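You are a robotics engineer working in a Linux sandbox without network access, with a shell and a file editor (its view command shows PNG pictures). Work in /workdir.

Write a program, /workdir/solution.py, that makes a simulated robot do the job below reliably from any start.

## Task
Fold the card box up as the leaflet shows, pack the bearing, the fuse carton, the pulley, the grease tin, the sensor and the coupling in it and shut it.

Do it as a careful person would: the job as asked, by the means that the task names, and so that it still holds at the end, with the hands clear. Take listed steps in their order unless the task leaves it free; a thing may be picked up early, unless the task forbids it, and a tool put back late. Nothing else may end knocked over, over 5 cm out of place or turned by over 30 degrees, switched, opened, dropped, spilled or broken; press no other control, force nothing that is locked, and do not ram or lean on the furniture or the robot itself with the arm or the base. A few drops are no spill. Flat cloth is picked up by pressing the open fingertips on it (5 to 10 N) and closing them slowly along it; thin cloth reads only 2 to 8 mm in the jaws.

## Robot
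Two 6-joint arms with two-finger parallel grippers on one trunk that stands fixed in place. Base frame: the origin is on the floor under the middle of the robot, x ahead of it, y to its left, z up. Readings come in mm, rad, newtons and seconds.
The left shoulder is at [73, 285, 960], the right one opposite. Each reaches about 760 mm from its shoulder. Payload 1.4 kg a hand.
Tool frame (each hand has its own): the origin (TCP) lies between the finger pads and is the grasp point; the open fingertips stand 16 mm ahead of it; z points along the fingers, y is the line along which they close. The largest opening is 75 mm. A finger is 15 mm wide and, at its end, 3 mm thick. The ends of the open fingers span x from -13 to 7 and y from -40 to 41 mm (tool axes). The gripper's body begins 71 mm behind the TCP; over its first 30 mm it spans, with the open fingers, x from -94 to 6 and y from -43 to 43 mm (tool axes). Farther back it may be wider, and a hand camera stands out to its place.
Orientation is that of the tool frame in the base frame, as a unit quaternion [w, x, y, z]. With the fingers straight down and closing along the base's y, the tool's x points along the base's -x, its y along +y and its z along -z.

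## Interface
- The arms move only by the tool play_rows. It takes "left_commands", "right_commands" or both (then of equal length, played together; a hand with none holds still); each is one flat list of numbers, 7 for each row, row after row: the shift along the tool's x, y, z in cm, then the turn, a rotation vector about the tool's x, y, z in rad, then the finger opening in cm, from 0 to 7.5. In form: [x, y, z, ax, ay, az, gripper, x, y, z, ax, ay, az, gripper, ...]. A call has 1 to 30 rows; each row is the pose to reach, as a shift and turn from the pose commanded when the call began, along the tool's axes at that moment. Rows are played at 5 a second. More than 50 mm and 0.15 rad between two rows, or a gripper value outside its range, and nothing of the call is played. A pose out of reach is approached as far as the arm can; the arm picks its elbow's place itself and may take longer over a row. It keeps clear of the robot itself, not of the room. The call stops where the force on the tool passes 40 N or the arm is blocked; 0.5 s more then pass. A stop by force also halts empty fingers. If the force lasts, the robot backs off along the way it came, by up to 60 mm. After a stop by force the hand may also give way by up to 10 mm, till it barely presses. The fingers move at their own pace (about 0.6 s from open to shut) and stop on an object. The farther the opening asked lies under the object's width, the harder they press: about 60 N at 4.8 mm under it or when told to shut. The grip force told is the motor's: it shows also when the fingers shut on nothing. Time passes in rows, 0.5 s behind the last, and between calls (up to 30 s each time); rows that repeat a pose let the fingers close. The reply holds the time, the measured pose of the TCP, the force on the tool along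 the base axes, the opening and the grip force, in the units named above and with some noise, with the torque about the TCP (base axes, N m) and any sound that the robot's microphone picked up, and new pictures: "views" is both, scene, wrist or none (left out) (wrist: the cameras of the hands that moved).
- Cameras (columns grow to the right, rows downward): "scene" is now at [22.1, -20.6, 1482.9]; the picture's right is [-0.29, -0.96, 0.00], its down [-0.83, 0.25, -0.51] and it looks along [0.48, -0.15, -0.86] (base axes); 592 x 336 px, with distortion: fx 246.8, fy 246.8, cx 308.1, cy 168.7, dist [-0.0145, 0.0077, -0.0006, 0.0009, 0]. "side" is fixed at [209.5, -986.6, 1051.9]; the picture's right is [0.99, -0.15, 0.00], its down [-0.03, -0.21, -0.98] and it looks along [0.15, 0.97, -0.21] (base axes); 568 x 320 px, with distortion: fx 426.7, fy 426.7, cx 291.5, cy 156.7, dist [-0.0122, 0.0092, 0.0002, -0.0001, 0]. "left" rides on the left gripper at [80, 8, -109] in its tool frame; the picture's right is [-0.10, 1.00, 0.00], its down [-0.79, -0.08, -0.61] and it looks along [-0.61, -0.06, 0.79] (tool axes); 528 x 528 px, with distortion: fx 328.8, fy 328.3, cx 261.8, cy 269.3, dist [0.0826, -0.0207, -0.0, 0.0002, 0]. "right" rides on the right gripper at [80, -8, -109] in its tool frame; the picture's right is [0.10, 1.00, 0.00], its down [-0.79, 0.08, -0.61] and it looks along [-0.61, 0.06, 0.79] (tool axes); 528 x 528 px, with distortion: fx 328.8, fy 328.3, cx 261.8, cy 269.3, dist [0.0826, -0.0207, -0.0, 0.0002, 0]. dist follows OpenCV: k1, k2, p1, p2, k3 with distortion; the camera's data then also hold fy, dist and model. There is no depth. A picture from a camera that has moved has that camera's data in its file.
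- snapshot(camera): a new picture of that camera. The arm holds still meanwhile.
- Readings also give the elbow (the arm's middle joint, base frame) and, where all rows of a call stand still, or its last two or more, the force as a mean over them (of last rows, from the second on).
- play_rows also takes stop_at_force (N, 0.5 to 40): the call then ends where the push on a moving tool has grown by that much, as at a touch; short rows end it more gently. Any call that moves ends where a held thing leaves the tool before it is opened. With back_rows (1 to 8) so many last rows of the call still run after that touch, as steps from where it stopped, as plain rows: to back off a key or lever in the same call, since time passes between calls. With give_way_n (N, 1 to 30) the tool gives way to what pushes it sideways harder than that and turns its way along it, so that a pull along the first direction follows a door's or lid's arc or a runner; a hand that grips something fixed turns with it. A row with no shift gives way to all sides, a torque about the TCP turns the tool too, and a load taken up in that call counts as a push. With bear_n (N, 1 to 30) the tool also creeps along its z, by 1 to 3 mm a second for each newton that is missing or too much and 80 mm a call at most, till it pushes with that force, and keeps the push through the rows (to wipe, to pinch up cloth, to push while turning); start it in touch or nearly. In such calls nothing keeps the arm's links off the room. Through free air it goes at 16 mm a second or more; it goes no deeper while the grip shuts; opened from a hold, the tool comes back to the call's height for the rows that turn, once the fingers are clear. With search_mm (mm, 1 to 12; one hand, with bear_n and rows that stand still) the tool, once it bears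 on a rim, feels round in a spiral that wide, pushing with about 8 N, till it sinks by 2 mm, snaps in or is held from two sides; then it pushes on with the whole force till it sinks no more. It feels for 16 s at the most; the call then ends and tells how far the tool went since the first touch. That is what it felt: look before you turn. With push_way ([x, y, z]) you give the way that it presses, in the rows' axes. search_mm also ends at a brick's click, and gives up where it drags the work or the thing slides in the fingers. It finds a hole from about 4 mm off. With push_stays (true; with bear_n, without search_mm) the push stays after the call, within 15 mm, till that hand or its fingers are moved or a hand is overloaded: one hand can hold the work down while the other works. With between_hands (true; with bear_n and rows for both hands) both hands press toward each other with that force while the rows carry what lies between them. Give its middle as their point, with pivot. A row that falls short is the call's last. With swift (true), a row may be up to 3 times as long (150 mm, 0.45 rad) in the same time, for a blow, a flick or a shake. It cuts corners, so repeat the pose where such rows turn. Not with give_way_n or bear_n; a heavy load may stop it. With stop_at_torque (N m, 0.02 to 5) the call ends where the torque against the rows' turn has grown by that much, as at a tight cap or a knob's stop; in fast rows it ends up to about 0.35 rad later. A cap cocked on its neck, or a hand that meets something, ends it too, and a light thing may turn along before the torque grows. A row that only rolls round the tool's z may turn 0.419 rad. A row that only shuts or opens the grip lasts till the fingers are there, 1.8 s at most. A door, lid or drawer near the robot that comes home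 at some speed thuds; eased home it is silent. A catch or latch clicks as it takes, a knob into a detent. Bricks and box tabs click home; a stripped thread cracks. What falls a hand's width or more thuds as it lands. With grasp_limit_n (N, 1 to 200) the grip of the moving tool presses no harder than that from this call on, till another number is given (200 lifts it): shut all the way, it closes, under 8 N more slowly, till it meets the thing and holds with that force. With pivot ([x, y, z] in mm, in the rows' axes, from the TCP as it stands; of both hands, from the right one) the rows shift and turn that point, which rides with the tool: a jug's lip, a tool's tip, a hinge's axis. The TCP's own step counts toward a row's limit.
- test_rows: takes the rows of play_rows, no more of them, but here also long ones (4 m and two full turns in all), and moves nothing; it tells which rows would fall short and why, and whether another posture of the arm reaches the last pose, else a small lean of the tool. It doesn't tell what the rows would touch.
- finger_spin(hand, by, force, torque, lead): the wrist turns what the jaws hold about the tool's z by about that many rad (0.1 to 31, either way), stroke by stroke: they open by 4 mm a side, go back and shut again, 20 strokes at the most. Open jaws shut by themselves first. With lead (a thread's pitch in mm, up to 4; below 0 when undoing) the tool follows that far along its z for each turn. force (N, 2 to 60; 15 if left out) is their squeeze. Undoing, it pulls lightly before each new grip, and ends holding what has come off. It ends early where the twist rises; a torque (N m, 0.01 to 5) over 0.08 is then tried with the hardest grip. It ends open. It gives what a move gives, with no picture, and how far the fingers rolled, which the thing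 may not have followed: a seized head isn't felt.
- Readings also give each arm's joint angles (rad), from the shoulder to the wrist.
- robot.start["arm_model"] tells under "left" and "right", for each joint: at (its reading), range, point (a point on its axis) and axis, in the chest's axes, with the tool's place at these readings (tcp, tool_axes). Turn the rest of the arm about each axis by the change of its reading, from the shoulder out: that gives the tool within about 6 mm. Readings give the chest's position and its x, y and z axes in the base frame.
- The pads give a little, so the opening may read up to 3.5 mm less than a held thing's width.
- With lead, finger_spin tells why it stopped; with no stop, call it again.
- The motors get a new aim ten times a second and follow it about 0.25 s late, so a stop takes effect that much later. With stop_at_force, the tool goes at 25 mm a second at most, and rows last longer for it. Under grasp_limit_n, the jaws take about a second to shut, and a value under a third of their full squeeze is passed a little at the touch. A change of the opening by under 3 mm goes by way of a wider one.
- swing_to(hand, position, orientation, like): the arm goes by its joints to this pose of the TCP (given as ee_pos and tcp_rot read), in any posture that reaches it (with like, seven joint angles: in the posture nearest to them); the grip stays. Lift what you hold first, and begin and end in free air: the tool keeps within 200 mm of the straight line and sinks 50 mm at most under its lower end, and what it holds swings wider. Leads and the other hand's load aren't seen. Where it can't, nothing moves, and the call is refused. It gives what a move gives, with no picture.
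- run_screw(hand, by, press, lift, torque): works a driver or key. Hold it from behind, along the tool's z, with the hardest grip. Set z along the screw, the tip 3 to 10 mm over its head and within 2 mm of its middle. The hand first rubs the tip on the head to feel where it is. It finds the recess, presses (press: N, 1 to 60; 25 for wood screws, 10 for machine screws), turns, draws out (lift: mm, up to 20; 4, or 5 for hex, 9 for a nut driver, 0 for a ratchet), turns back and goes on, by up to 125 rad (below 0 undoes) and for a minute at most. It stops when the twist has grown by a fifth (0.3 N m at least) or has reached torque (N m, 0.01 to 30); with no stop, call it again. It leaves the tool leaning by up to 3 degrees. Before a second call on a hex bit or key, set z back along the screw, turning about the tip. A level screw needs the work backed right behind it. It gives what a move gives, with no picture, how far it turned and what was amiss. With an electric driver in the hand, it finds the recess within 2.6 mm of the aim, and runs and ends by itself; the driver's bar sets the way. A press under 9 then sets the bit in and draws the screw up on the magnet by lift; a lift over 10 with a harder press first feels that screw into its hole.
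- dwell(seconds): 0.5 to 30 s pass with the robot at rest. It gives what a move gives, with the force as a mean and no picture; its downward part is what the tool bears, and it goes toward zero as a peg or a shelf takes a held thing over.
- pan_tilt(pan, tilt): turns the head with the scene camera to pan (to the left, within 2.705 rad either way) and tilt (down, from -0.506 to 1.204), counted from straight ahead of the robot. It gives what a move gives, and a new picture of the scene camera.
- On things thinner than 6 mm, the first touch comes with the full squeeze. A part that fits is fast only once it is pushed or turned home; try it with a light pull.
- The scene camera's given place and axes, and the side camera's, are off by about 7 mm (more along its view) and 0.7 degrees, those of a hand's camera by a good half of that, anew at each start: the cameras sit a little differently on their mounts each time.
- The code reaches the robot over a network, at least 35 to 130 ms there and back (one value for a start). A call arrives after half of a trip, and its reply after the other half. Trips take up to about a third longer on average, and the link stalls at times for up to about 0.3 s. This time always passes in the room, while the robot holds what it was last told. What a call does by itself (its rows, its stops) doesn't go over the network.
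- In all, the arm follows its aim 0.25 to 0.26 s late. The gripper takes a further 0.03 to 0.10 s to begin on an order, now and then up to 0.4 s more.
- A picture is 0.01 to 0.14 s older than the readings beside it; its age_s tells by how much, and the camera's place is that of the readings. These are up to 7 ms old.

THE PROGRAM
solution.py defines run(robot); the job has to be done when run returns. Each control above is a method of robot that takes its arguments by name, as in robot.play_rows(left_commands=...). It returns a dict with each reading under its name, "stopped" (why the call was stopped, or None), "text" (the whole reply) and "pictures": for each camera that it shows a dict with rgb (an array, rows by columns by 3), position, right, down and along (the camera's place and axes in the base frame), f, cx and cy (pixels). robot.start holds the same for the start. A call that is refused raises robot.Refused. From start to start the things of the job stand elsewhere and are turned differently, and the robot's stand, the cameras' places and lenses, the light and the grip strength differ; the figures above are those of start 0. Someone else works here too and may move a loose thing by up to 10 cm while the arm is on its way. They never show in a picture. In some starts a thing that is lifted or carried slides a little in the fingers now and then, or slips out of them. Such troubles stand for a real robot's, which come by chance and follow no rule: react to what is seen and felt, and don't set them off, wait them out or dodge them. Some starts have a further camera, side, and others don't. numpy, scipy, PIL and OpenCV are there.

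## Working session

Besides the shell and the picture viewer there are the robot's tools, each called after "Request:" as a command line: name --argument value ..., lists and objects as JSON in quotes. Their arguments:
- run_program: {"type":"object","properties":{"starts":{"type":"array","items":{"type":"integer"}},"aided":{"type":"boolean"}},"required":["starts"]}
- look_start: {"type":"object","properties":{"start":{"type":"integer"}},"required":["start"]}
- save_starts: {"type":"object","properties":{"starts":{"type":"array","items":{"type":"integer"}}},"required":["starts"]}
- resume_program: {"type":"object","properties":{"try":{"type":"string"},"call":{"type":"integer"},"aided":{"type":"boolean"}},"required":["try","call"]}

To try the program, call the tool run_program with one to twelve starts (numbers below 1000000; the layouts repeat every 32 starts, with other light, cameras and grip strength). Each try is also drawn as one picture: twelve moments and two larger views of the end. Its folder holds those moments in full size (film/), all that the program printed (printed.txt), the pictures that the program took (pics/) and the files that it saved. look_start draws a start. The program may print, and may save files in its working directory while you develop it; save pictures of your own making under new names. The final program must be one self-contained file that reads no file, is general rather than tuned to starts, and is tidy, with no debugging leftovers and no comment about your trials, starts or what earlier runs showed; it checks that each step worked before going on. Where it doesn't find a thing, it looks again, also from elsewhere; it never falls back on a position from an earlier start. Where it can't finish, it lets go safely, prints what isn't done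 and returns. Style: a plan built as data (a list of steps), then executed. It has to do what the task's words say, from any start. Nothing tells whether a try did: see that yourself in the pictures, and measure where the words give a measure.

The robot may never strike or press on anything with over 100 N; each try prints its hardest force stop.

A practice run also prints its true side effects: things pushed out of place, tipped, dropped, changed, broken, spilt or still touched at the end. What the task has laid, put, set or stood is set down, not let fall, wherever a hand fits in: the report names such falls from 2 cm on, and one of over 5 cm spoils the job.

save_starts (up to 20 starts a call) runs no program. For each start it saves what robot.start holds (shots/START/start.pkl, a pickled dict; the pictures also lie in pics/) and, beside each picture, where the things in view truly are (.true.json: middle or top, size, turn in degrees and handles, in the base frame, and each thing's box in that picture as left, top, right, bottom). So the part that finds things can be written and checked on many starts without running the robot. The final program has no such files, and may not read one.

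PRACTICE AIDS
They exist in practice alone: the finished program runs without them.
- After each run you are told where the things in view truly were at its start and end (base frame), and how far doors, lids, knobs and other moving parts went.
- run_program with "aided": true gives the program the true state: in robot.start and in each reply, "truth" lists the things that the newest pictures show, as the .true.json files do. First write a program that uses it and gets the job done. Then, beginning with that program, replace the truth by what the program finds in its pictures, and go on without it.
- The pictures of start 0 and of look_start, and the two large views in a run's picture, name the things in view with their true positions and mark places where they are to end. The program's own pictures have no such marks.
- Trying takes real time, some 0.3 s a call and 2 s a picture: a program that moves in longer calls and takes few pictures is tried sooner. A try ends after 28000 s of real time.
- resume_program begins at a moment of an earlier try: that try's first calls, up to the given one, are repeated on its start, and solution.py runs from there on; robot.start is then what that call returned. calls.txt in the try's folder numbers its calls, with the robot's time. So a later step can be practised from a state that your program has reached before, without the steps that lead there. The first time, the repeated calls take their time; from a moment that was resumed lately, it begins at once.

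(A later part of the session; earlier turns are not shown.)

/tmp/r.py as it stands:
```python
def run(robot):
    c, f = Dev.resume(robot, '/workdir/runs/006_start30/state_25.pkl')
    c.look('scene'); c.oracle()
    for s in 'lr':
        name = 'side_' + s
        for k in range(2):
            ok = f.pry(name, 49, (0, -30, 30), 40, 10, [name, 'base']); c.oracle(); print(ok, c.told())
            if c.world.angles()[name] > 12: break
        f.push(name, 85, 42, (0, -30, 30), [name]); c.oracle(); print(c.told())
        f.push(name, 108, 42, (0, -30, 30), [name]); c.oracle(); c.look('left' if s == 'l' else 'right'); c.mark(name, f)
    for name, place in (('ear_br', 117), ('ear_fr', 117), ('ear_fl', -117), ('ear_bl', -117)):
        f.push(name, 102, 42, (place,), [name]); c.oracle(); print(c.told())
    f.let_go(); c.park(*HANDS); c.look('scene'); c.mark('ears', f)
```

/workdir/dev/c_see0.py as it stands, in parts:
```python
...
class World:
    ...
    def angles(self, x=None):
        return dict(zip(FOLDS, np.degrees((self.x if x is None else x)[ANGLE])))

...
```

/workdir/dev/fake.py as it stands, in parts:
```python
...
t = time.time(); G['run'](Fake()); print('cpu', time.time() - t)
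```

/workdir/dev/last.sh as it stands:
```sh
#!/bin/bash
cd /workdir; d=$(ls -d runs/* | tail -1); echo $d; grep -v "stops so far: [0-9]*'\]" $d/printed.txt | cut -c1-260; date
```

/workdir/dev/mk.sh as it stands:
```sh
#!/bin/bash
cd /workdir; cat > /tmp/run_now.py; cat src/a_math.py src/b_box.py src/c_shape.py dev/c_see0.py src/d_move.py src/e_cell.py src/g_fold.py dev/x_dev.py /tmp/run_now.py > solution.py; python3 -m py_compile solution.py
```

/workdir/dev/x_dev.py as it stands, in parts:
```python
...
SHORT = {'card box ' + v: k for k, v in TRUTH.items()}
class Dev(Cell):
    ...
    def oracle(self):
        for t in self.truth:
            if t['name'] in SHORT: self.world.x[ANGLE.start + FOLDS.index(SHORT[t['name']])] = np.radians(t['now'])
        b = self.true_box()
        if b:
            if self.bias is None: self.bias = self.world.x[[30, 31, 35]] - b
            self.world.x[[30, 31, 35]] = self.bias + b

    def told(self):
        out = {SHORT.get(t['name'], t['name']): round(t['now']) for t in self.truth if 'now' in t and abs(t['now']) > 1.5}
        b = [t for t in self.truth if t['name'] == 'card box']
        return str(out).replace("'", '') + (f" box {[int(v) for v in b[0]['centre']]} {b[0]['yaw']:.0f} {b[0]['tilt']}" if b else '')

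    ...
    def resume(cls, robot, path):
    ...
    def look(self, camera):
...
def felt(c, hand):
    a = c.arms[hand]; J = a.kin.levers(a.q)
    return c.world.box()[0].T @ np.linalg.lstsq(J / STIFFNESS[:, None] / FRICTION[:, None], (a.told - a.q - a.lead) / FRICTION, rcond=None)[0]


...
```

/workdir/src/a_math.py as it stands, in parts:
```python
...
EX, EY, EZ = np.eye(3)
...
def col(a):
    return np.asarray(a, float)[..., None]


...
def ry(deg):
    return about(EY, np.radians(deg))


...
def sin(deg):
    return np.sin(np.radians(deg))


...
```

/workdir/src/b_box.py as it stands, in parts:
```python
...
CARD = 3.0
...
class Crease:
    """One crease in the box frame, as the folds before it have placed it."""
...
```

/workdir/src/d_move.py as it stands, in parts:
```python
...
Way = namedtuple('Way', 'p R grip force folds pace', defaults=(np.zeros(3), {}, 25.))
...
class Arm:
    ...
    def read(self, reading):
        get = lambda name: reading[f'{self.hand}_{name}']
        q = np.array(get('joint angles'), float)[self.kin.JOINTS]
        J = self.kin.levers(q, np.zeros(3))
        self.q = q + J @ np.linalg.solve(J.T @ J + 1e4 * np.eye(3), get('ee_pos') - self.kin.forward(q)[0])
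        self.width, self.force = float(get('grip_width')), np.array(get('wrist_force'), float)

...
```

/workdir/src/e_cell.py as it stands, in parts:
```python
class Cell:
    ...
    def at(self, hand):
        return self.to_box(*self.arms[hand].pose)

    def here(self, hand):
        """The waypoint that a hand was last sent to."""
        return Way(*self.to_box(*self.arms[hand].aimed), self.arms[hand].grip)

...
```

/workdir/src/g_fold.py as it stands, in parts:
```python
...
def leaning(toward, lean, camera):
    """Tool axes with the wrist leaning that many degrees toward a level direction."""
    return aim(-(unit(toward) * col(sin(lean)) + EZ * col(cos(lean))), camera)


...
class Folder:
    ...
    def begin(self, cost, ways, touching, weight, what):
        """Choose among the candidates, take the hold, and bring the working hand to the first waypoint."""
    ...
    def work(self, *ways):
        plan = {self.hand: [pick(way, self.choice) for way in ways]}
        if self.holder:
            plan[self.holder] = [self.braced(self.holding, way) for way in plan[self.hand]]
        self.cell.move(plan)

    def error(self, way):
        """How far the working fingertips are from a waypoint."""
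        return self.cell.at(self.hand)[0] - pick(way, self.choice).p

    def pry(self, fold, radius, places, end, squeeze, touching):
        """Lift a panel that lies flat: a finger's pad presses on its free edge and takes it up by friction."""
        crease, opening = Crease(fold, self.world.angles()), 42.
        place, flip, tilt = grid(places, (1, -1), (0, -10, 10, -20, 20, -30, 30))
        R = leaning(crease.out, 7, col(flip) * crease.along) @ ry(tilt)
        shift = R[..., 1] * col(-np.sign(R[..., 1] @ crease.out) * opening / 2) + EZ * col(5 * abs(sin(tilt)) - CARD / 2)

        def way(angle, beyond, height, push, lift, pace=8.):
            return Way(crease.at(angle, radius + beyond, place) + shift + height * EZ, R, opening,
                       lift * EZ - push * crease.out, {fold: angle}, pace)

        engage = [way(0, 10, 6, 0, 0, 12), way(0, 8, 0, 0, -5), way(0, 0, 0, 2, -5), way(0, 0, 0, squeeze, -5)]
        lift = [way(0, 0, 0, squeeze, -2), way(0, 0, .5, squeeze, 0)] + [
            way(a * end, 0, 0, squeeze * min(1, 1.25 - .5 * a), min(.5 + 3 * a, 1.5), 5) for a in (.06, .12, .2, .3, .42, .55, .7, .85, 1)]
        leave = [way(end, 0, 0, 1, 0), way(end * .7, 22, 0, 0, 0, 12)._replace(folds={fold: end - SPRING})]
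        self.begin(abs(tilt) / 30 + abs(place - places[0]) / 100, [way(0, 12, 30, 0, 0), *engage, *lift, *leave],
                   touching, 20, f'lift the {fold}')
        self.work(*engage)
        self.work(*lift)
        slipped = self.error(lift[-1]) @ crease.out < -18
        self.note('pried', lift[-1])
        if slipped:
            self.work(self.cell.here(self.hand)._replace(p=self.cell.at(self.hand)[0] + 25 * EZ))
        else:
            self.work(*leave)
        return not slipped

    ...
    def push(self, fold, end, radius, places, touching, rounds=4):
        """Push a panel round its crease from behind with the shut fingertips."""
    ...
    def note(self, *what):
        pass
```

Request:
resume_program --try "006_start30" --call 25 --aided true

```text
start 30: the program crashed; ended at 178 s after 37 calls; force stops 0; side effects: spares is still touched; picture: runs/019_start30/film.png
truly, at the start (base frame, mm): card box middle [422.0, 59.0, 741.0], turned -92.0 degrees; bearing middle [550.0, -186.0, 752.0], turned 177.0 degrees; card box inside top [424.0, 59.0, 743.0], turned -92.0 degrees; fuse carton middle [461.0, -174.0, 753.0], turned 168.0 degrees; pulley middle [539.0, -265.0, 754.0], turned 172.0 degrees; grease tin middle [450.0, -253.0, 753.0], turned -176.0 degrees; sensor middle [524.0, -344.0, 753.0], turned 175.0 degrees; coupling middle [439.0, -332.0, 755.0], turned 172.0 degrees; card box inner wall middle [265.0, 65.0, 741.0], turned to 0.0 degrees (shut 90.0, open 0.0); card box wall top middle [293.0, 64.0, 741.0], turned to -0.0 degrees (shut 90.0, open 0.0); card box front wall middle [321.0, 63.0, 741.0], turned to -0.0 degrees (shut 90.0, open 0.0); card box right front ear middle [316.0, -53.0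, 741.0], turned to -0.0 degrees (shut 90.0, open 0.0); card box right side middle [418.0, -57.0, 741.0], turned to 0.0 degrees (shut 90.0, open 0.0); card box left front ear middle [323.0, 179.0, 741.0], turned to -0.0 degrees (shut 90.0, open 0.0); spares tray middle [495.0, -259.0, 746.0], turned 172.0 degrees; card box left side middle [426.0, 176.0, 741.0], turned to 0.0 degrees (shut 90.0, open 0.0)
truly, at the end (base frame, mm): card box middle [422.0, 59.0, 741.0], turned -92.0 degrees; bearing middle [550.0, -186.0, 752.0], turned 177.0 degrees; card box inside top [423.0, 59.0, 743.0], turned -92.0 degrees; fuse carton middle [461.0, -174.0, 753.0], turned 168.0 degrees; pulley middle [539.0, -265.0, 754.0], turned 172.0 degrees; grease tin middle [450.0, -253.0, 753.0], turned -176.0 degrees; sensor middle [524.0, -344.0, 753.0], turned 175.0 degrees; coupling middle [439.0, -332.0, 755.0], turned 172.0 degrees; card box right side middle [418.0, -57.0, 741.0], turned to 0.0 degrees (shut 90.0, open 0.0); card box front wall middle [321.0, 63.0, 741.0], turned to 0.0 degrees (shut 90.0, open 0.0); card box back wall middle [523.0, 56.0, 741.0], turned to 0.1 degrees (shut 90.0, open 0.0); card box left side middle [426.0, 175.0, 742.0], turned to 0.1 degrees (shut 90.0, open 0.0); card box wall top middle [293.0, 64.0, 742.0], turned to -0.0 degrees (shut 90.0, open 0.0); card box right back ear middle [519.0, -60.0, 742.0], turned to 0.1 degrees (shut 90.0, open 0.0); card box right front ear middle [316.0, -53.0, 742.0], turned to 0.0 degrees (shut 90.0, open 0.0); card box left front ear middle [323.0, 179.0, 742.0], turned to 0.0 degrees (shut 90.0, open 0.0)
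truly, parts that move: card box inner wall turns from 90 (shut) to 0 (open) degrees: 0 at the start, 0 to 0 on the way, -0 at the end; card box wall top turns from 90 (shut) to 0 (open) degrees: -0 at the start, -0 to -0 on the way, -0 at the end; card box front wall turns from 90 (shut) to 0 (open) degrees: -0 at the start, -0 to -0 on the way, 0 at the end; card box right front ear turns from 90 (shut) to 0 (open) degrees: -0 at the start, -0 to -0 on the way, 0 at the end; card box right side turns from 90 (shut) to 0 (open) degrees: 0 at the start, 0 to 0 on the way, 0 at the end; card box left front ear turns from 90 (shut) to 0 (open) degrees: -0 at the start, -0 to -0 on the way, 0 at the end; card box left side turns from 90 (shut) to 0 (open) degrees: 0 at the start, 0 to 0.1 on the way, 0.1 at the end; card box back wall turns from 90 (shut) to 0 (open) degrees: -0 at the start, -0 to 0.1 on the way, 0.1 at the end
0
> lift the side_r: right cost 0.00 p [128   0   3] z [-12   0 -99] x [   0 -100    0] hold [0 0 3] [ 11  18 -98] [ 85 -52   0] 5.6s
 54 pried right at [60.6 12.6 49.8] err [-47.6  12.6  15.7] felt [-0.1 -0.3  0.7] w 41.8 {} box [422, 59, 741] -92 0
False {} box [422, 59, 741] -92 0
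> fold the side_r: right cost 0.19 p [134   0   5] z [-57   0 -82] x [   0 -100    0] hold [0 0 3] [ 11  18 -98] [ 85 -52   0] 2.8s
 57 short -10.6 right at [84.4  1.3 54. ] err [-19.6   1.3  12.2] felt [ 0.3 -0.2  0.2] w 0.0 {} box [422, 59, 741] -92 0
 57 reached 95.6 right at [84.4  1.3 54. ] err [-19.6   1.3  12.2] felt [ 0.3 -0.2  0.2] w 0.0 {} box [422, 59, 741] -92 0
{} box [422, 59, 741] -92 0
> fold the side_r: right cost 0.19 p [134   0   5] z [-57   0 -82] x [   0 -100    0] hold [0 0 3] [ 11  18 -98] [ 85 -52   0] 3.7s
 60 short 0.1 right at [70.3 -0.1 51.5] err [-16.1  -0.1   8.2] felt [-0.1  0.  -0.2] w 0.0 {} box [422, 59, 741] -92 0
 60 reached 107.9 right at [70.3 -0.1 51.5] err [-16.1  -0.1   8.2] felt [-0.1  0.  -0.2] w 0.0 {} box [422, 59, 741] -92 0
MARK 62 side_r t 177.6 {} box [422, 59, 741] -92 0
left {'ik0': 120} ok 0 holds False
right {'ik0': 120} ok 0 holds False
Traceback (most recent call last):
  File "solution.py", line 1113, in run
    f.push(name, 102, 42, (place,), [name]); c.oracle(); print(c.told())
    ~~~~~~^^^^^^^^^^^^^^^^^^^^^^^^^^^^^^^^^
  File "solution.py", line 986, in push
    self.begin(cost, [entry._replace(p=entry.p + 40 * EZ), entry, *arc, way(end, 1), *leave], touching,
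    ~~~~~~~~~~^^^^^^^^^^^^^^^^^^^^^^^^^^^^^^^^^^^^^^^^^^^^^^^^^^^^^^^^^^^^^^^^^^^^^^^^^^^^^^^^^^^^^^^^^
  File "solution.py", line 907, in begin
    self.hand, self.choice, hold = self.choose(cost, ways, touching, weight, what)
                                   ~~~~~~~~~~~^^^^^^^^^^^^^^^^^^^^^^^^^^^^^^^^^^^^
  File "solution.py", line 1079, in choose
    try: hand, i, h = super().choose(cost, ways, touching, weight, what)
                      ~~~~~~~~~~~~~~^^^^^^^^^^^^^^^^^^^^^^^^^^^^^^^^^^^^
  File "solution.py", line 882, in choose
    raise Trouble(f'no way to {what} from here')
<run_path>.Trouble: no way to fold the ear_br from here
```

```bash
cd /workdir && dev/last.sh | head -40; cat runs/019_start30/calls.txt | cut -c1-150 | tail -42 | head -16; for r in 011 012 013 014 015 016 017; do echo == $r; head -c 1500 runs/${r}_start30/printed.txt; done
```

```text
runs/019_start30
> lift the side_l: left cost 0.00 p [-128    0    3] z [ 12   0 -99] x [   0 -100    0] hold [0 0 3] [-16  14 -98] [-66 -75   0] 4.3s
 31 pried left at [-65.4   0.1  44.1] err [42.8  0.1 10. ] felt [-0.1  0.3  0.2] w 42.0 {} box [422, 59, 741] -92 0
False {} box [422, 59, 741] -92 0
> lift the side_l: left cost 0.00 p [-128    0    3] z [ 12   0 -99] x [   0 -100    0] hold [0 0 3] [-16  14 -98] [-66 -75   0] 4.5s
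 35 pried left at [-66.8  -0.2  43.2] err [41.4 -0.2  9.1] felt [-0.1  0.2  1. ] w 42.0 {} box [422, 59, 741] -92 0
False {} box [422, 59, 741] -92 0
> fold the side_l: left cost 0.19 p [-134    0    5] z [ 57   0 -82] x [   0 -100    0] hold [0 0 3] [-16  14 -98] [-66 -75   0] 2.0s
 38 short -10.9 left at [-83.6  -4.2  51.7] err [20.3 -4.2  9.9] felt [ 0.3 -0.  -0.8] w 0.0 {} box [422, 59, 741] -92 0
 38 reached 95.9 left at [-83.6  -4.2  51.7] err [20.3 -4.2  9.9] felt [ 0.3 -0.  -0.8] w 0.0 {} box [422, 59, 741] -92 0
{} box [422, 59, 741] -92 0
> fold the side_l: left cost 0.19 p [-134    0    5] z [ 57   0 -82] x [   0 -100    0] hold [0 0 3] [-16  14 -98] [-66 -75   0] 2.5s
 41 short 1.0 left at [-68.9  -3.4  47.5] err [17.5 -3.4  4.2] felt [-0.1 -0.3 -0.3] w 0.0 {} box [422, 59, 741] -92 0
 41 reached 107.0 left at [-68.9  -3.4  47.5] err [17.5 -3.4  4.2] felt [-0.1 -0.3 -0.3] w 0.0 {} box [422, 59, 741] -92 0
MARK 43 side_l t 113.1 {} box [422, 59, 741] -92 0
> lift the side_r: right cost 0.00 p [128   0   3] z [-12   0 -99] x [   0 -100    0] hold [0 0 3] [ 11  18 -98] [ 85 -52   0] 8.9s
 50 pried right at [60.2 10.6 52. ] err [-48.   10.6  17.9] felt [-0.1 -0.1  1.6] w 41.8 {} box [422, 59, 741] -92 0
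False {} box [422, 59, 741] -92 0
> lift the side_r: right cost 0.00 p [128   0   3] z [-12   0 -99] x [   0 -100    0] hold [0 0 3] [ 11  18 -98] [ 85 -52   0] 5.6s
 54 pried right at [60.6 12.6 49.8] err [-47.6  12.6  15.7] felt [-0.1 -0.3  0.7] w 41.8 {} box [422, 59, 741] -92 0
False {} box [422, 59, 741] -92 0
> fold the side_r: right cost 0.19 p [134   0   5] z [-57   0 -82] x [   0 -100    0] hold [0 0 3] [ 11  18 -98] [ 85 -52   0] 2.8s
 57 short -10.6 right at [84.4  1.3 54. ] err [-19.6   1.3  12.2] felt [ 0.3 -0.2  0.2] w 0.0 {} box [422, 59, 741] -92 0
 57 reached 95.6 right at [84.4  1.3 54. ] err [-19.6   1.3  12.2] felt [ 0.3 -0.2  0.2] w 0.0 {} box [422, 59, 741] -92 0
{} box [422, 59, 741] -92 0
> fold the side_r: right cost 0.19 p [134   0   5] z [-57   0 -82] x [   0 -100    0] hold [0 0 3] [ 11  18 -98] [ 85 -52   0] 3.7s
 60 short 0.1 right at [70.3 -0.1 51.5] err [-16.1  -0.1   8.2] felt [-0.1  0.  -0.2] w 0.0 {} box [422, 59, 741] -92 0
 60 reached 107.9 right at [70.3 -0.1 51.5] err [-16.1  -0.1   8.2] felt [-0.1  0.  -0.2] w 0.0 {} box [422, 59, 741] -92 0
MARK 62 side_r t 177.6 {} box [422, 59, 741] -92 0
left {'ik0': 120} ok 0 holds False
right {'ik0': 120} ok 0 holds False
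Traceback (most recent call last):
  File "solution.py", line 1113, in run
    f.push(name, 102, 42, (place,), [name]); c.oracle(); print(c.told())
    ~~~~~~^^^^^^^^^^^^^^^^^^^^^^^^^^^^^^^^^
  File "solution.py", line 986, in push
21 50.9 s play_rows
22 51.0 s snapshot
23 53.7 s play_rows
24 53.8 s snapshot
25 60.5 s play_rows
26 60.5 s snapshot
27 68.9 s play_rows
28 71.6 s play_rows
29 74.4 s play_rows
30 76.6 s play_rows
31 80.0 s play_rows
32 81.2 s play_rows
33 86.8 s play_rows
34 89.1 s play_rows
35 92.5 s play_rows
36 93.8 s play_rows
== 011
13 [-137.2   -2.    10.1] [5.5 0.2 5.1] tang 6.5 {side_l: 11} box [422.0, 59.0, 741.0] -92.0 0
12 [-137.3   -2.2    9.6] [5.5 0.1 5.2] tang 6.5 {side_l: 11} box [422.0, 59.0, 741.0] -92.0 0
12 [-137.2   -2.     9.8] [5.5 0.1 5. ] tang 6.3 {side_l: 11} box [422.0, 59.0, 741.0] -92.0 0
12 [-137.1   -2.5    9.9] [5.6 0.1 4.7] tang 6.1 {side_l: 11} box [422.0, 59.0, 741.0] -92.0 0
12 [-113.2   -9.4   13.1] [1.1 1.  4.2] tang 4.3 {} box [422.0, 59.0, 741.0] -92.0 0
31 [-95.4  -0.6  31.8] [0.1 0.  1.8] tang 1.5 {} box [422.0, 59.0, 741.0] -92.0 0
released [-112.1    2.3   30.6] {} box [422.0, 59.0, 741.0] -92.0 0
MARK 57  t 97.8
5 [-131.5   -1.2    5.6] [0.1 0.2 0.9] tang 0.9 {} box [422.0, 59.0, 741.0] -92.0 0
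20 [-128.2    0.9   16. ] [0.5 0.1 0.3] tang 0.5 {} box [422.0, 59.0, 741.0] -92.0 0
35 [-122.4    1.2   25.3] [0.6 0.  0.4] tang 0.7 {} box [422.0, 59.0, 741.0] -92.0 0
50 [-113.2    1.6   34. ] [ 0.7 -0.   0.3] tang 0.7 {} box [422.0, 59.0, 741.0] -92.0 0
60 [-106.9    0.6   36.8] [0.7 0.  1.3] tang 1.2 {} box [422.0, 59.0, 741.0] -92.0 0
released [-129.7   -0.4   33.8] {} box [422.0, 59.0, 741.0] -92.0 0
5 [-132.4   -1.     5.1] [0.1 0.2 0.8] tang 0.8 {} box [422.0, 59.0, 741.0] -92.0 0
20 [-128.1   -0.4   15.4] [0.3 0.2 0.9] tang 0.9 {} box [422.0, 59.0, 741.0] -92.0 0
35 [-120.2    0.2   26.1] [0.2 0.1 0.8] tang 0.8 {} box [422.0, 59.0, 741.0] -92.0 0
50 [-111.3    0.2   34.2] [0.4 0.2 0.3] tang 0.5 {} box [422.0, 59.0, 741.0] -92.0 0
65 [-100.2    2.1   41.1] [ 0.5  0.== 012
Traceback (most recent call last):
  File "solution.py", line 641, in run
    hold(c, 'right', vec(-20, 0, 4), lean_tool(EX, 38, -EY), 0, 26)
    ~~~~^^^^^^^^^^^^^^^^^^^^^^^^^^^^^^^^^^^^^^^^^^^^^^^^^^^^^^^^^^^
  File "solution.py", line 601, in hold
    load(c, hand, (0, 0, -f)); c.go(hand, (p, R))
                               ~~~~^^^^^^^^^^^^^^
  File "solution.py", line 528, in go
    self.play({hand: self.path(hand, poses, step, box)}, {} if grip is None else {hand: grip}, **kw)
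    ~~~~~~~~~^^^^^^^^^^^^^^^^^^^^^^^^^^^^^^^^^^^^^^^^^^^^^^^^^^^^^^^^^^^^^^^^^^^^^^^^^^^^^^^^^^^^^^^
  File "solution.py", line 502, in play
    self.call('play_rows', **{h + '_commands': self.arms[h].rows(cmd[h][i:i + 30], gr[h][i:i + 30]) for h in cmd}, **kw)
    ~~~~~~~~~^^^^^^^^^^^^^^^^^^^^^^^^^^^^^^^^^^^^^^^^^^^^^^^^^^^^^^^^^^^^^^^^^^^^^^^^^^^^^^^^^^^^^^^^^^^^^^^^^^^^^^^^^^^
  File "solution.py", line 471, in call
    r = getattr(self.robot, name)(**kw); self.calls += 1
Refused: row 1 steps farther than a row can; nothing moved
== 013
{} box [422.0, 59.0, 741.0] -92.0 0
   !! 37 ['stops so far: 1', 'stopped in row 11 (right hand): the arm was blocked; the commanded pose is now the measured one']
37 hold right at [-22.8  -8.2   4.7] aim [-20.   0.   4.] F [ 0.9 -2.3  1.2] w 0.0 {} box [421.0, 60.0, 741.0] -92.0 0
  felt [  1.1   0.3 -26.3]
   !! 38 ['stops so far: 1']
down [-152.5    0.2    1.6] [ 0.6 -0.2 -0.2] {} box [421.0, 60.0, 741.0] -92.0 0
   !! 39 ['stops so far: 1']
in [-128.    -2.3    3.5] [ 7.7  0.2 -0.8] {} box [422.0, 50.0, 741.0] -91.0 0
MARK 39  t 89.5
   !! 40 ['stops so far: 1']
(2, 6) [-93.8  -3.5  16.8] [1.7 0.9 1.5] {} box [422.0, 47.0, 741.0] -91.0 0
   !! 41 ['stops so far: 1']
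(10, 14) [-88.1   2.   25.1] [1.3 0.2 1. ] {} box [422.0, 47.0, 741.0] -91.0 0
   !! 42 ['stops so far: 1']
(18, 22) [-84.3   3.4  28.6] [ 1.1 -0.1  1.6] {} box [422.0, 47.0, 741.0] -91.0 0
   !! 43 ['stops so far: 1']
(26, 30) [-85.3   1.7  32.4] [ 0.5 -0.   1.3] {} box [422.0, 47.0, 741.0] -91.0 0
   !! 44 ['stops so far: 1']
(35, 40, 45) [-93.6   1.7  42.1] [ 0.6  0.1 -0.2] {} box [422.0, 47.0, 741.0] -91.0 0
   !! 45 ['stops so far: 1']
{} box [422.0, 47.0, 741.0] -91.0 0
MARK 46  t 105.1
== 014
{} box [422.0, 60.0, 741.0] -92.0 0
37 hold right at [ 8.4 -5.1 -6.4] aim [5. 0. 3.] F [-5.4  3.  22.9] w 0.0 {} box [422.0, 60.0, 741.0] -92.0 0
  felt [  1.   -0.  -20.3]
down [-149.3   -1.2    0.8] [ 0.2 -0.  -0.7] {} box [422.0, 60.0, 741.0] -92.0 0
in [-137.    -1.1    1.6] [ 7.9  0.1 -1.6] {} box [422.0, 59.0, 741.0] -92.0 0
MARK 39  t 89.2
(2, 6) [-137.    -0.9    4.1] [7.8 0.  1.8] {side_l: 2} box [422.0, 59.0, 741.0] -92.0 0
(10, 14) [-91.5  -1.7  20.9] [1.  0.8 1.1] {side_l: 1} box [422.0, 59.0, 741.0] -92.0 0
(18, 22) [-88.4   0.7  25.5] [0.6 0.3 1.5] {side_l: 1} box [422.0, 59.0, 741.0] -92.0 0
(26, 30) [-87.1   0.8  29.4] [-0.1  0.1  1.3] {side_l: 1} box [422.0, 59.0, 741.0] -92.0 0
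(35, 40, 45) [-92.8   0.3  37. ] [-0.1  0.2  0.3] {side_l: 1} box [422.0, 59.0, 741.0] -92.0 0
{side_l: 1} box [422.0, 59.0, 741.0] -92.0 0
MARK 46  t 104.9
== 015
37 hold right at [ 6.7 -5.6 -6.1] aim [5. 0. 3.] F [-5.5  2.5 22.3] w 0.0 {} box [422.0, 59.0, 741.0] -92.0 0
  felt [  1.2   0.1 -20.2]
== 3 8
down [-150.1   -0.4    0.4] [ 0.3 -0.1 -4.3] {} box [422.0, 59.0, 741.0] -92.0 0
in [-137.2   -1.8    1. ] [ 7.4  0.1 -5. ] {} box [422.0, 59.0, 741.0] -92.0 0
ease [-137.1   -1.5    3.3] [ 7.5  0.2 -1.6] {side_l: 2} box [422.0, 59.0, 741.0] -92.0 0
(2, 4) [-121.6    2.7    8. ] [ 4.1 -0.  -0.8] {side_l: 1} box [422.0, 59.0, 741.0] -92.0 0
(6, 8) [-101.5    0.6   12.5] [1.  0.3 0.6] {side_l: 1} box [422.0, 59.0, 741.0] -92.0 0
== 7 8
down [-147.8   -1.9   -0.1] [-0.   0.  -4.8] {side_l: 1} box [422.0, 59.0, 741.0] -92.0 0
in [-136.7   -2.     0.6] [ 7.4  0.1 -5.4] {side_l: 1} box [422.0, 59.0, 741.0] -92.0 0
ease [-136.5   -2.4    1. ] [ 7.3  0.2 -0.7] {side_l: 1} box [422.0, 59.0, 741.0] -92.0 0
(2, 4) [-137.    -1.9    2.1] [6.8 0.3 1.4] {side_l: 2} box [422.0, 59.0, 741.0] -92.0 0
(6, 8) [-136.3   -2.2    4.9] [7.1 0.1 1.2] {side_l: 5} box [422.0, 59.0, 741.0] -92.0 0
(10, 12) [-136.1   -2.1    8.4] [ 7.2 -0.   1.7] {side_l: 9} box [422.0, 59.0, 741.0] -92.0 0
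(14, 17) [-135.4   -2.2   10.6] [ 7.  -0.1  2.7] {side_l: 12} box [422.0, 58.0, 741.0] -92.0 0
(20, 24) [-134.1   -2.1   14.8] [ 7.  -0.2  3.3] {side_l: 17} box [422.0, 58.0, 741.0] -92.0 0
(28, 32) [-132.6   -2.3   20.1] [ 5.8 -0.1  3.1] {side_l: 24} box [422.0, 58.0, 741.0] -92.0 0
(36, 40, 45) [-111.3    1.6   39.2] [1.3 0.1 0.6] {side_l: 9} box [422.0, 58.0, 741.0] -92.0 == 016
> lift the side_l: left cost 0.00 p [-123.7    0.     2.8] z [ 11.3   0.  -99.4] x [   0. -100.    0.] hold [28.   0.   3.8] [-15.5  13.8 -97.8] [  4.7 -98.8 -14.7] 1.5s
   !! 31 ['left hand out of reach, approached as far as the arm can: row 3 (row 3: the arm would meet the other arm; short by 4.0 mm and 0.0 rad)']
Traceback (most recent call last):
  File "solution.py", line 1036, in run
    ok = f.pry(name, 49, (0, -30, 30), 44, 11, [name, 'base']); c.oracle(); print(ok, c.told())
  File "solution.py", line 865, in pry
    self.work(hand, ways[5:-2])
    ~~~~~~~~~^^^^^^^^^^^^^^^^^^
  File "solution.py", line 844, in work
    self.cell.move(plan)
    ~~~~~~~~~~~~~~^^^^^^
  File "solution.py", line 626, in move
    self.play(tracks, **options)
    ~~~~~~~~~^^^^^^^^^^^^^^^^^^^
  File "solution.py", line 604, in play
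    raise Trouble(reply['stopped'] or 'a pose was out of reach')
<run_path>.Trouble: a pose was out of reach
== 017
{'l ik': 25, 'l ok': 17, 'r ik': 42}
Traceback (most recent call last):
  File "solution.py", line 1042, in run
    ok = f.pry(name, 49, (0, -30, 30), 44, 11, [name, 'base']); c.oracle(); print(ok, c.told())
  File "solution.py", line 869, in pry
    _, hand, ways, *_ = self.begin(strokes, 20, f'lift the {fold}')
                        ~~~~~~~~~~^^^^^^^^^^^^^^^^^^^^^^^^^^^^^^^^^
  File "solution.py", line 837, in begin
    stroke, hold = self.choose(strokes, weight, what)
                   ~~~~~~~~~~~^^^^^^^^^^^^^^^^^^^^^^^
  File "solution.py", line 1011, in choose
    try: s, h = super().choose(strokes, weight, what)
                ~~~~~~~~~~~~~~^^^^^^^^^^^^^^^^^^^^^^^
  File "solution.py", line 808, in choose
    raise Trouble(f'no way to {what} from here')
<run_path>.Trouble: no way to lift the side_l from here
```

View /workdir/runs/019_start30/film.png

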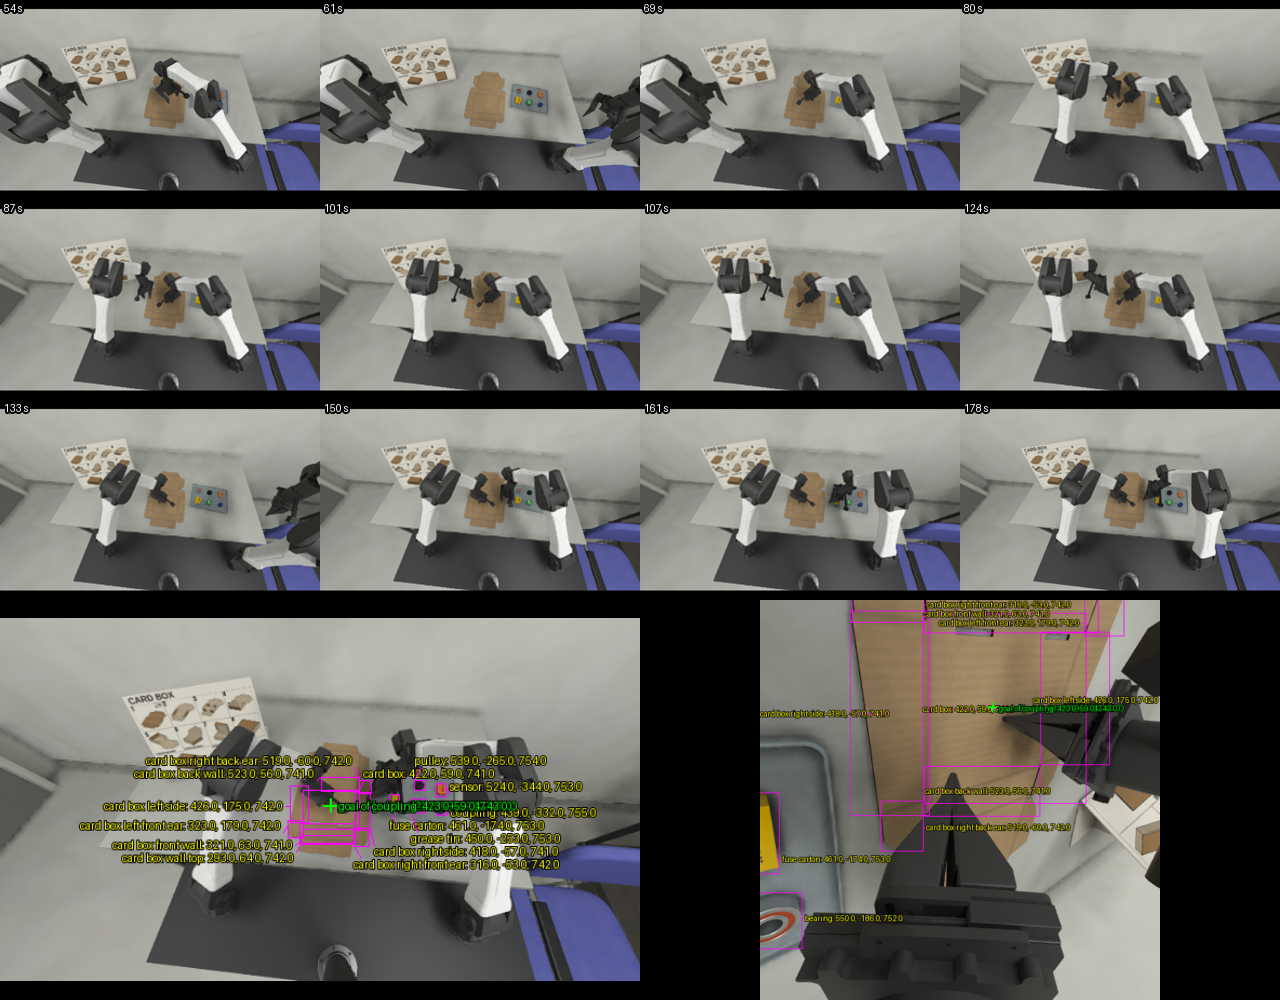

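```bash
cd /workdir && ls runs/015_start30; tail -n +12 runs/015_start30/printed.txt | cut -c1-100; for f in runs/015_start30/*.py; do sed -n '/^def run/,$p' $f; done
```

```text
calls.txt
film
film.png
p079_left.pkl
p079_left.png
pics
printed.txt
solution.py
state_69.pkl
state_71.pkl
state_79.pkl
ease [-136.5   -2.4    1. ] [ 7.3  0.2 -0.7] {side_l: 1} box [422.0, 59.0, 741.0] -92.0 0
(2, 4) [-137.    -1.9    2.1] [6.8 0.3 1.4] {side_l: 2} box [422.0, 59.0, 741.0] -92.0 0
(6, 8) [-136.3   -2.2    4.9] [7.1 0.1 1.2] {side_l: 5} box [422.0, 59.0, 741.0] -92.0 0
(10, 12) [-136.1   -2.1    8.4] [ 7.2 -0.   1.7] {side_l: 9} box [422.0, 59.0, 741.0] -92.0 0
(14, 17) [-135.4   -2.2   10.6] [ 7.  -0.1  2.7] {side_l: 12} box [422.0, 58.0, 741.0] -92.0 0
(20, 24) [-134.1   -2.1   14.8] [ 7.  -0.2  3.3] {side_l: 17} box [422.0, 58.0, 741.0] -92.0 0
(28, 32) [-132.6   -2.3   20.1] [ 5.8 -0.1  3.1] {side_l: 24} box [422.0, 58.0, 741.0] -92.0 0
(36, 40, 45) [-111.3    1.6   39.2] [1.3 0.1 0.6] {side_l: 9} box [422.0, 58.0, 741.0] -92.0 0
== 0 8
down [-149.4    0.2    2.5] [ 0.3  0.  -6. ] {} box [422.0, 58.0, 741.0] -92.0 0
in [-135.7   -0.1    3. ] [ 7.3  0.1 -6.7] {} box [422.0, 58.0, 741.0] -92.0 0
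ease [-136.1   -0.8    3. ] [ 7.2  0.1 -2.1] {side_l: 1} box [421.0, 58.0, 741.0] -92.0 0
(2, 4) [-136.3   -0.5    4.3] [ 6.8  0.2 -0. ] {side_l: 3} box [421.0, 58.0, 741.0] -92.0 0
(6, 8) [-135.3   -0.5    8.9] [ 7.1  0.1 -0.5] {side_l: 8} box [421.0, 58.0, 741.0] -92.0 0
(10, 12) [-134.4   -0.5   12.5] [7.  0.1 0.2] {side_l: 13} box [421.0, 58.0, 741.0] -92.0 0
(14, 17) [-98.9  -4.8  20.1] [1.2 0.9 1.7] {side_l: 11} box [421.0, 58.0, 741.0] -92.0 0
== 3 11
down [-146.6   -1.1    0.4] [-0.2 -0.  -4.7] {} box [421.0, 58.0, 741.0] -92.0 0
in [-133.7   -2.     1.2] [ 9.9  0.1 -6. ] {side_l: 1} box [421.0, 57.0, 741.0] -92.0 0
ease [-130.2   -2.6    1.5] [ 9.2  0.2 -0.9] {side_l: 2} box [421.0, 54.0, 741.0] -92.0 0
(2, 4) [-130.7   -2.6    5.7] [8.8 0.4 0.7] {side_l: 6} box [421.0, 54.0, 741.0] -92.0 0
(6, 8) [-129.6   -2.4    8.8] [9.  0.2 0.7] {side_l: 10} box [421.0, 53.0, 741.0] -92.0 0
(10, 12) [-128.6   -2.4   13. ] [9.  0.2 0.8] {side_l: 15} box [421.0, 53.0, 741.0] -92.0 0
(14, 17) [-127.2   -2.7   17.6] [9.  0.3 0. ] {side_l: 20} box [421.0, 53.0, 741.0] -92.0 0
(20, 24) [-124.9   -2.4   23. ] [8.9 0.2 0. ] {side_l: 27} box [421.0, 53.0, 741.0] -92.0 0
(28, 32) [-124.3   -2.4   25.4] [7.  0.1 1. ] {side_l: 30} box [421.0, 53.0, 741.0] -92.0 0
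(36, 40, 45) [-122.4   -2.7   30.2] [4.2 0.1 2.9] {side_l: 38} box [421.0, 53.0, 741.0] -92.0 0
MARK 69  t 124.0
60 [-96.8   2.7  44.1] [ 0.7  0.  -0.1] {side_l: 14} box [421.0, 53.0, 741.0] -92.0 0
released [-125.5   -0.5   28.4] [0.  0.1 0.8] {side_l: 14} box [421.0, 53.0, 741.0] -92.0 0
MARK 71  t 127.6
90 [-74.9   3.2  48. ] [ 0.9 -0.3  0.3] {side_l: 14} box [421.0, 52.0, 741.0] -92.0 0
released [-126.7   -2.5   30.3] [-0.   0.1  1.8] {side_l: 14} box [421.0, 52.0, 741.0] -92.0 0
   !! 74 ['left hand out of reach, approached as far as the arm can: row 20 (row 20: the arm would m
110 [-73.8   1.4  45. ] [ 2.9 -0.9 -2.5] {side_l: 12} box [421.0, 52.0, 741.0] -92.0 0
released [-146.6   -1.1   32.5] [ 2.5 -0.5 -1.7] {side_l: 12} box [421.0, 52.0, 741.0] -92.0 0
   !! 76 ['left hand out of reach, approached as far as the arm can: row 22 (row 22: the arm would m
130 [-73.1   1.6  46.5] [ 4.5 -1.6 -7.1] {side_l: 11} box [421.0, 52.0, 741.0] -92.0 0
released [-158.    -1.2   42.7] [ 4.5 -0.8 -8.8] {side_l: 11} box [421.0, 52.0, 741.0] -92.0 0
{side_l: 11} box [421.0, 52.0, 741.0] -92.0 0
MARK 79  t 159.3
def run(robot):
    c = Cell.resume(robot, '/workdir/runs/007_start30/state_34.pkl'); h = 'left'
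    unhold(c, 'right')
    hold(c, 'right', vec(5, 0, 3), lean_tool(EX, 10, -EY), 0, 23)
    H = vec(-91.5, 0, 0)
    def arc(th, r): t = np.radians(th); return H + r * vec(-np.cos(t), 0, np.sin(t))
    def dn(th): t = np.radians(th); return vec(-np.cos(t), 0, np.sin(t)), vec(np.sin(t), 0, np.cos(t))
    def say(x): print(x, c.at(h)[0] - o, felt(c, h), c.told())
    for lean, N in ((3, 8), (7, 8), (0, 8), (3, 11)):
        print('==', lean, N)
        G = 30; R = lean_tool(-EX, lean, -EY); o = R[:, 1] * np.sign(R[0, 1]) * G / 2
        stroke(c, h, [(vec(-152, 0, 30) + o, R, 0, G), (vec(-150, 0, 6) + o, R, 0), (vec(-148, 0, 0) + o, R, (0, 0, -5))]); say('down')
        stroke(c, h, [(vec(-140, 0, 0) + o, R, (2, 0, -5)), (vec(-140, 0, 0) + o, R, (N, 0, -5))]); say('in')
        stroke(c, h, [(vec(-140, 0, 0) + o, R, (N, 0, -2)), (vec(-140, 0, 0.5) + o, R, (N, 0, 0))]); say('ease')
        for ths in ((2, 4), (6, 8), (10, 12), (14, 17), (20, 24), (28, 32), (36, 40, 45)):
            stroke(c, h, [(arc(th, 49) + o, R, vec(N * min(1, 1.6 - th / 40), 0, min(.5 + th / 12, 1.5))) for th in ths]); say(ths)
            if c.at(h)[0][0] - o[0] > arc(ths[-1], 49)[0] + 20: break
        if now(c, 'side_l') > 20: break
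    c.mark()
    def release():
        p = c.at(h)[0] - o
        stroke(c, h, [(p + o, R, (0, 0, 0)), (vec(min(p[0] - 20, -125), 0, max(p[2] - 15, 6)) + o, R, (0, 0, 0))]); say('released')
    if now(c, 'side_l') > 20:
        for th in (60, 90, 110, 130):
            cur = now(c, 'side_l')
            way = [(arc(cur - 10, 42) - 3 * EX + o, R, (0, 0, 0))]
            for a in list(np.arange(cur + 5, th, 12)) + [th]:
                way.append((arc(a, 44) + o if a <= 90 else vec(arc(a, 49)[0], 0, arc(a, 49)[2] - 8) + o, R, 4 * dn(a)[1] * [1, 1, a < 90]))
            stroke(c, h, way[th == 60:]); say(th); release()
            if th == 60: c.mark()
        c.call('dwell', seconds=10); c.look(h); print(c.told()); c.mark()
```

```bash
cd /workdir && python3 - <<'E'
s=open('src/g_fold.py').read()
s=s.replace('''        self.work(*engage)
        self.work(*lift)
''','''        self.work(*engage[:2])
        self.note('down', engage[1])
        self.work(*engage[2:])
        self.note('in', engage[-1])
        self.work(*lift[:4])
        self.note('first', lift[3])
        self.work(*lift[4:])
''')
open('src/g_fold.py','w').write(s)
s=open('/tmp/r.py').read()
s=s.replace("        f.push(name, 85","        if c.world.angles()[name] < 8: return\n        f.push(name, 85")
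open('/tmp/r.py','w').write(s)
E
dev/mk.sh < /tmp/r.py
```

```text
(no output)
```

Request:
resume_program --try "006_start30" --call 25 --aided true

```text
start 30: the program ran to its end; ended at 94 s after 15 calls; force stops 0; side effects: spares is still touched; picture: runs/020_start30/film.png
truly, at the start (base frame, mm): card box middle [422.0, 59.0, 741.0], turned -92.0 degrees; bearing middle [550.0, -186.0, 752.0], turned 177.0 degrees; card box inside top [424.0, 59.0, 743.0], turned -92.0 degrees; fuse carton middle [461.0, -174.0, 753.0], turned 168.0 degrees; pulley middle [539.0, -265.0, 754.0], turned 172.0 degrees; grease tin middle [450.0, -253.0, 753.0], turned -176.0 degrees; sensor middle [524.0, -344.0, 753.0], turned 175.0 degrees; coupling middle [439.0, -332.0, 755.0], turned 172.0 degrees; card box inner wall middle [265.0, 65.0, 741.0], turned to 0.0 degrees (shut 90.0, open 0.0); card box wall top middle [293.0, 64.0, 741.0], turned to -0.0 degrees (shut 90.0, open 0.0); card box front wall middle [321.0, 63.0, 741.0], turned to -0.0 degrees (shut 90.0, open 0.0); card box right front ear middle [316.0, -53.0, 741.0], turned to -0.0 degrees (shut 90.0, open 0.0); card box right side middle [418.0, -57.0, 741.0], turned to 0.0 degrees (shut 90.0, open 0.0); card box left front ear middle [323.0, 179.0, 741.0], turned to -0.0 degrees (shut 90.0, open 0.0); spares tray middle [495.0, -259.0, 746.0], turned 172.0 degrees; card box left side middle [426.0, 176.0, 741.0], turned to 0.0 degrees (shut 90.0, open 0.0)
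truly, at the end (base frame, mm): card box middle [422.0, 59.0, 741.0], turned -92.0 degrees; card box inside top [423.0, 59.0, 743.0], turned -92.0 degrees; fuse carton middle [461.0, -174.0, 753.0], turned 168.0 degrees; pulley middle [539.0, -265.0, 754.0], turned 172.0 degrees; grease tin middle [450.0, -253.0, 753.0], turned -176.0 degrees; coupling middle [439.0, -332.0, 755.0], turned 172.0 degrees; card box left side middle [426.0, 175.0, 741.0], turned to 0.0 degrees (shut 90.0, open 0.0); card box front wall middle [321.0, 63.0, 741.0], turned to 0.0 degrees (shut 90.0, open 0.0); card box back wall middle [523.0, 56.0, 741.0], turned to 0.0 degrees (shut 90.0, open 0.0); card box right side middle [418.0, -57.0, 741.0], turned to 0.0 degrees (shut 90.0, open 0.0); card box wall top middle [293.0, 64.0, 742.0], turned to -0.0 degrees (shut 90.0, open 0.0); card box left back ear middle [526.0, 172.0, 742.0], turned to 0.1 degrees (shut 90.0, open 0.0); card box left front ear middle [323.0, 179.0, 742.0], turned to 0.0 degrees (shut 90.0, open 0.0); card box right front ear middle [316.0, -53.0, 742.0], turned to -0.0 degrees (shut 90.0, open 0.0); card box right back ear middle [519.0, -60.0, 742.0], turned to 0.0 degrees (shut 90.0, open 0.0); card box inner wall middle [265.0, 64.0, 742.0], turned to -0.0 degrees (shut 90.0, open 0.0)
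truly, parts that move: card box inner wall turns from 90 (shut) to 0 (open) degrees: 0 at the start, 0 to 0 on the way, -0 at the end; card box wall top turns from 90 (shut) to 0 (open) degrees: -0 at the start, -0 to -0 on the way, -0 at the end; card box front wall turns from 90 (shut) to 0 (open) degrees: -0 at the start, -0 to -0 on the way, 0 at the end; card box right front ear turns from 90 (shut) to 0 (open) degrees: -0 at the start, -0 to -0 on the way, -0 at the end; card box right side turns from 90 (shut) to 0 (open) degrees: 0 at the start, 0 to 0 on the way, 0 at the end; card box left front ear turns from 90 (shut) to 0 (open) degrees: -0 at the start, -0 to -0 on the way, 0 at the end; card box left side turns from 90 (shut) to 0 (open) degrees: 0 at the start, 0 to 2.7 on the way, 0 at the end; card box back wall turns from 90 (shut) to 0 (open) degrees: -0 at the start, -0 to -0 on the way, 0 at the end
> lift the side_l: left cost 0.00 p [-128    0    3] z [ 12   0 -99] x [   0 -100    0] hold [0 0 3] [-16  14 -98] [-66 -75   0] 3.1s
 30 down left at [-129.3   -0.8    2.6] err [-1.7 -0.8  0. ] felt [ 0.3 -0.1 -4.6] w 42.0 {} box [422, 59, 741] -92 0
 31 in left at [-115.4   -2.3    3.3] err [ 4.3 -2.3  0.7] felt [ 9.3  0.2 -5.5] w 42.7 {} box [422, 59, 741] -92 0
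 32 first left at [-115.6   -2.2    4.6] err [ 3.9 -2.2 -2.1] felt [9.1 0.1 1.3] w 43.0 {} box [422, 59, 741] -92 0
 33 pried left at [-65.8  -1.6  41.6] err [42.4 -1.6  7.6] felt [-0.5  0.2  1.5] w 42.0 {} box [422, 59, 741] -92 0
False {} box [422, 59, 741] -92 0
> lift the side_l: left cost 0.00 p [-128    0    3] z [ 12   0 -99] x [   0 -100    0] hold [0 0 3] [-16  14 -98] [-66 -75   0] 4.1s
 36 down left at [-128.8    0.1    2.5] err [-1.2  0.1 -0.1] felt [ 0.3 -0.1 -5.5] w 42.0 {} box [422, 59, 741] -92 0
 37 in left at [-115.6   -0.3    3.3] err [ 4.1 -0.3  0.7] felt [ 9.3 -0.  -5.3] w 42.7 {} box [422, 59, 741] -92 0
 38 first left at [-115.3   -0.1    6.5] err [ 4.2 -0.1 -0.2] felt [ 9.2 -0.1  0.4] w 43.0 {side_l: 3} box [422, 59, 741] -92 0
 39 pried left at [-68.1   0.1  41.1] err [40.1  0.1  7. ] felt [0.1 0.2 0.9] w 42.0 {} box [422, 59, 741] -92 0
False {} box [422, 59, 741] -92 0
```

```bash
cd /workdir && cat > /tmp/r2.py <<'E'
def trial(c, f, fold, radius, lean, opening, N, step, per_call, ff=1.0, tilt=0., end=16, place=0., flip=1, first=False):
    crease = Crease(fold, c.world.angles())
    R = (leaning(crease.out, lean, -EY * flip) @ ry(tilt))[None]
    shift = R[..., 1] * col(-np.sign(R[..., 1] @ crease.out) * opening / 2) + EZ * (5 * abs(sin(tilt)) - CARD / 2)
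    def way(angle, beyond, height, push, lift, pace=8.):
        return Way(crease.at(angle, radius + beyond, place) + shift + height * EZ, R, opening, lift * EZ - push * crease.out, {fold: angle}, pace)
    if first:
        f.begin(np.zeros(1), [way(0, 12, 30, 0, 0), way(0, 8, 0, 0, -5), way(0, 0, 0, 11, -5), way(30, 0, 0, 10, 1.5)], [fold, 'base'], 20, 'x')
    else: f.work(way(0, 12, 25, 0, 0, 20))
    now = lambda: [t['now'] for t in c.truth if SHORT.get(t['name']) == fold][0]
    f.work(way(0, 10, 6, 0, 0, 12), way(0, 8, 0, 0, -5)); z0 = c.at(f.hand)[0][2]
    f.work(way(0, 0, 0, 2, -5), way(0, 0, 0, N, -5))
    log = []
    def rec(w): log.append(f"{c.at(f.hand)[0][2] - z0:.1f}/{radius * sin(now()):.1f}({felt(c, f.hand)[2]:.1f})"); return f.error(w) @ crease.out > -15
    ok = rec(way(0, 0, 0, N, 0))
    ws = [way(0, 0, 0, N, -2), way(0, 0, .5, N, 0)] + [way(a, 0, 0, N, ff) for a in np.arange(step, end + .1, step)]
    for i in range(0, len(ws), per_call):
        if not ok: break
        f.work(*ws[i:i + per_call]); ok = rec(ws[i:i + per_call][-1])
    print(f'lean {lean} G {opening} N {N} step {step} x{per_call} ff {ff} tilt {tilt}:', 'OK ' if ok else 'SLIP', ' '.join(log), c.told())
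    if ok: f.work(way(end, 0, 0, 1, 0), way(end, 14, 0, 0, 0))
    else: f.work(c.here(f.hand)._replace(p=c.at(f.hand)[0] + 15 * EZ))
    c.oracle()

def run(robot):
    c, f = Dev.resume(robot, '/workdir/runs/006_start30/state_25.pkl')
    c.look('scene'); c.oracle()
    for k, v in enumerate([(7, 42., 10, 2, 2), (7, 42., 10, 1, 6), (3, 42., 10, 2, 2), (3, 70., 10, 1, 6), (0, 42., 10, 1, 6), (12, 42., 10, 1, 6), (7, 30., 7, 1, 6), (7, 42., 10, 4, 2), (4, 60., 10, 4, 2), (4, 60., 7, 2, 3), (4, 60., 4, 2, 3), (18, 42., 10, 2, 3)]):
        trial(c, f, 'side_l', 49, *v, first=k == 0)
E
dev/mk.sh < /tmp/r2.py; sed -i 's/now = lambda: \[t/now = lambda: ([t/; s/== fold\]\[0\]/== fold] + [0])[0]/' /tmp/r2.py; dev/mk.sh < /tmp/r2.py; timeout 200 python3 -u dev/fake.py 30 | cut -c1-150
```

```text
> x: left cost 0.00 p [-120    0    3] z [ 12   0 -99] x [   0 -100    0] hold [0 0 3] [-16  14 -98] [-66 -75   0] 1.3s
lean 7 G 42.0 N 10 step 2 x2 ff 1.0 tilt 0.0: OK  0.0/0.0(-5.0) 0.2/0.0(-0.0) 3.4/0.0(1.0) 6.8/0.0(1.0) 10.2/0.0(1.0) 13.5/0.0(1.0) {}
lean 7 G 42.0 N 10 step 1 x6 ff 1.0 tilt 0.0: OK  0.0/0.0(-5.0) 3.4/0.0(1.0) 8.5/0.0(1.0) 13.5/0.0(1.0) {}
lean 3 G 42.0 N 10 step 2 x2 ff 1.0 tilt 0.0: OK  0.1/0.0(-5.0) 0.3/0.0(-0.0) 3.5/0.0(1.0) 6.9/0.0(1.0) 10.3/0.0(1.0) 13.6/0.0(1.0) {}
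lean 3 G 70.0 N 10 step 1 x6 ff 1.0 tilt 0.0: OK  0.1/0.0(-5.0) 3.5/0.0(1.0) 8.6/0.0(1.0) 13.6/0.0(1.0) {}
lean 0 G 42.0 N 10 step 1 x6 ff 1.0 tilt 0.0: OK  0.1/0.0(-5.0) 3.6/0.0(1.0) 8.6/0.0(1.0) 13.6/0.0(1.0) {}
lean 12 G 42.0 N 10 step 1 x6 ff 1.0 tilt 0.0: OK  -0.2/0.0(-5.0) 3.3/0.0(1.0) 8.4/0.0(1.0) 13.4/0.0(1.0) {}
lean 7 G 30.0 N 7 step 1 x6 ff 1.0 tilt 0.0: OK  0.1/0.0(-5.0) 3.5/0.0(1.0) 8.5/0.0(1.0) 13.5/0.0(1.0) {}
lean 7 G 42.0 N 10 step 4 x2 ff 1.0 tilt 0.0: OK  0.0/0.0(-5.0) 0.2/0.0(-0.0) 6.8/0.0(1.0) 13.5/0.0(1.0) {}
lean 4 G 60.0 N 10 step 4 x2 ff 1.0 tilt 0.0: OK  0.1/0.0(-5.0) 0.2/0.0(-0.0) 6.9/0.0(1.0) 13.6/0.0(1.0) {}
lean 4 G 60.0 N 7 step 2 x3 ff 1.0 tilt 0.0: OK  0.1/0.0(-5.0) 1.8/0.0(1.0) 6.9/0.0(1.0) 11.9/0.0(1.0) 13.6/0.0(1.0) {}
lean 4 G 60.0 N 4 step 2 x3 ff 1.0 tilt 0.0: OK  0.2/0.0(-5.0) 1.8/0.0(1.0) 6.9/0.0(1.0) 11.9/0.0(1.0) 13.6/0.0(1.0) {}
lean 18 G 42.0 N 10 step 2 x3 ff 1.0 tilt 0.0: OK  -0.3/0.0(-5.0) 1.5/0.0(1.0) 6.6/0.0(1.0) 11.6/0.0(1.0) 13.3/0.0(1.0) {}
cpu 2.8004753589630127
```

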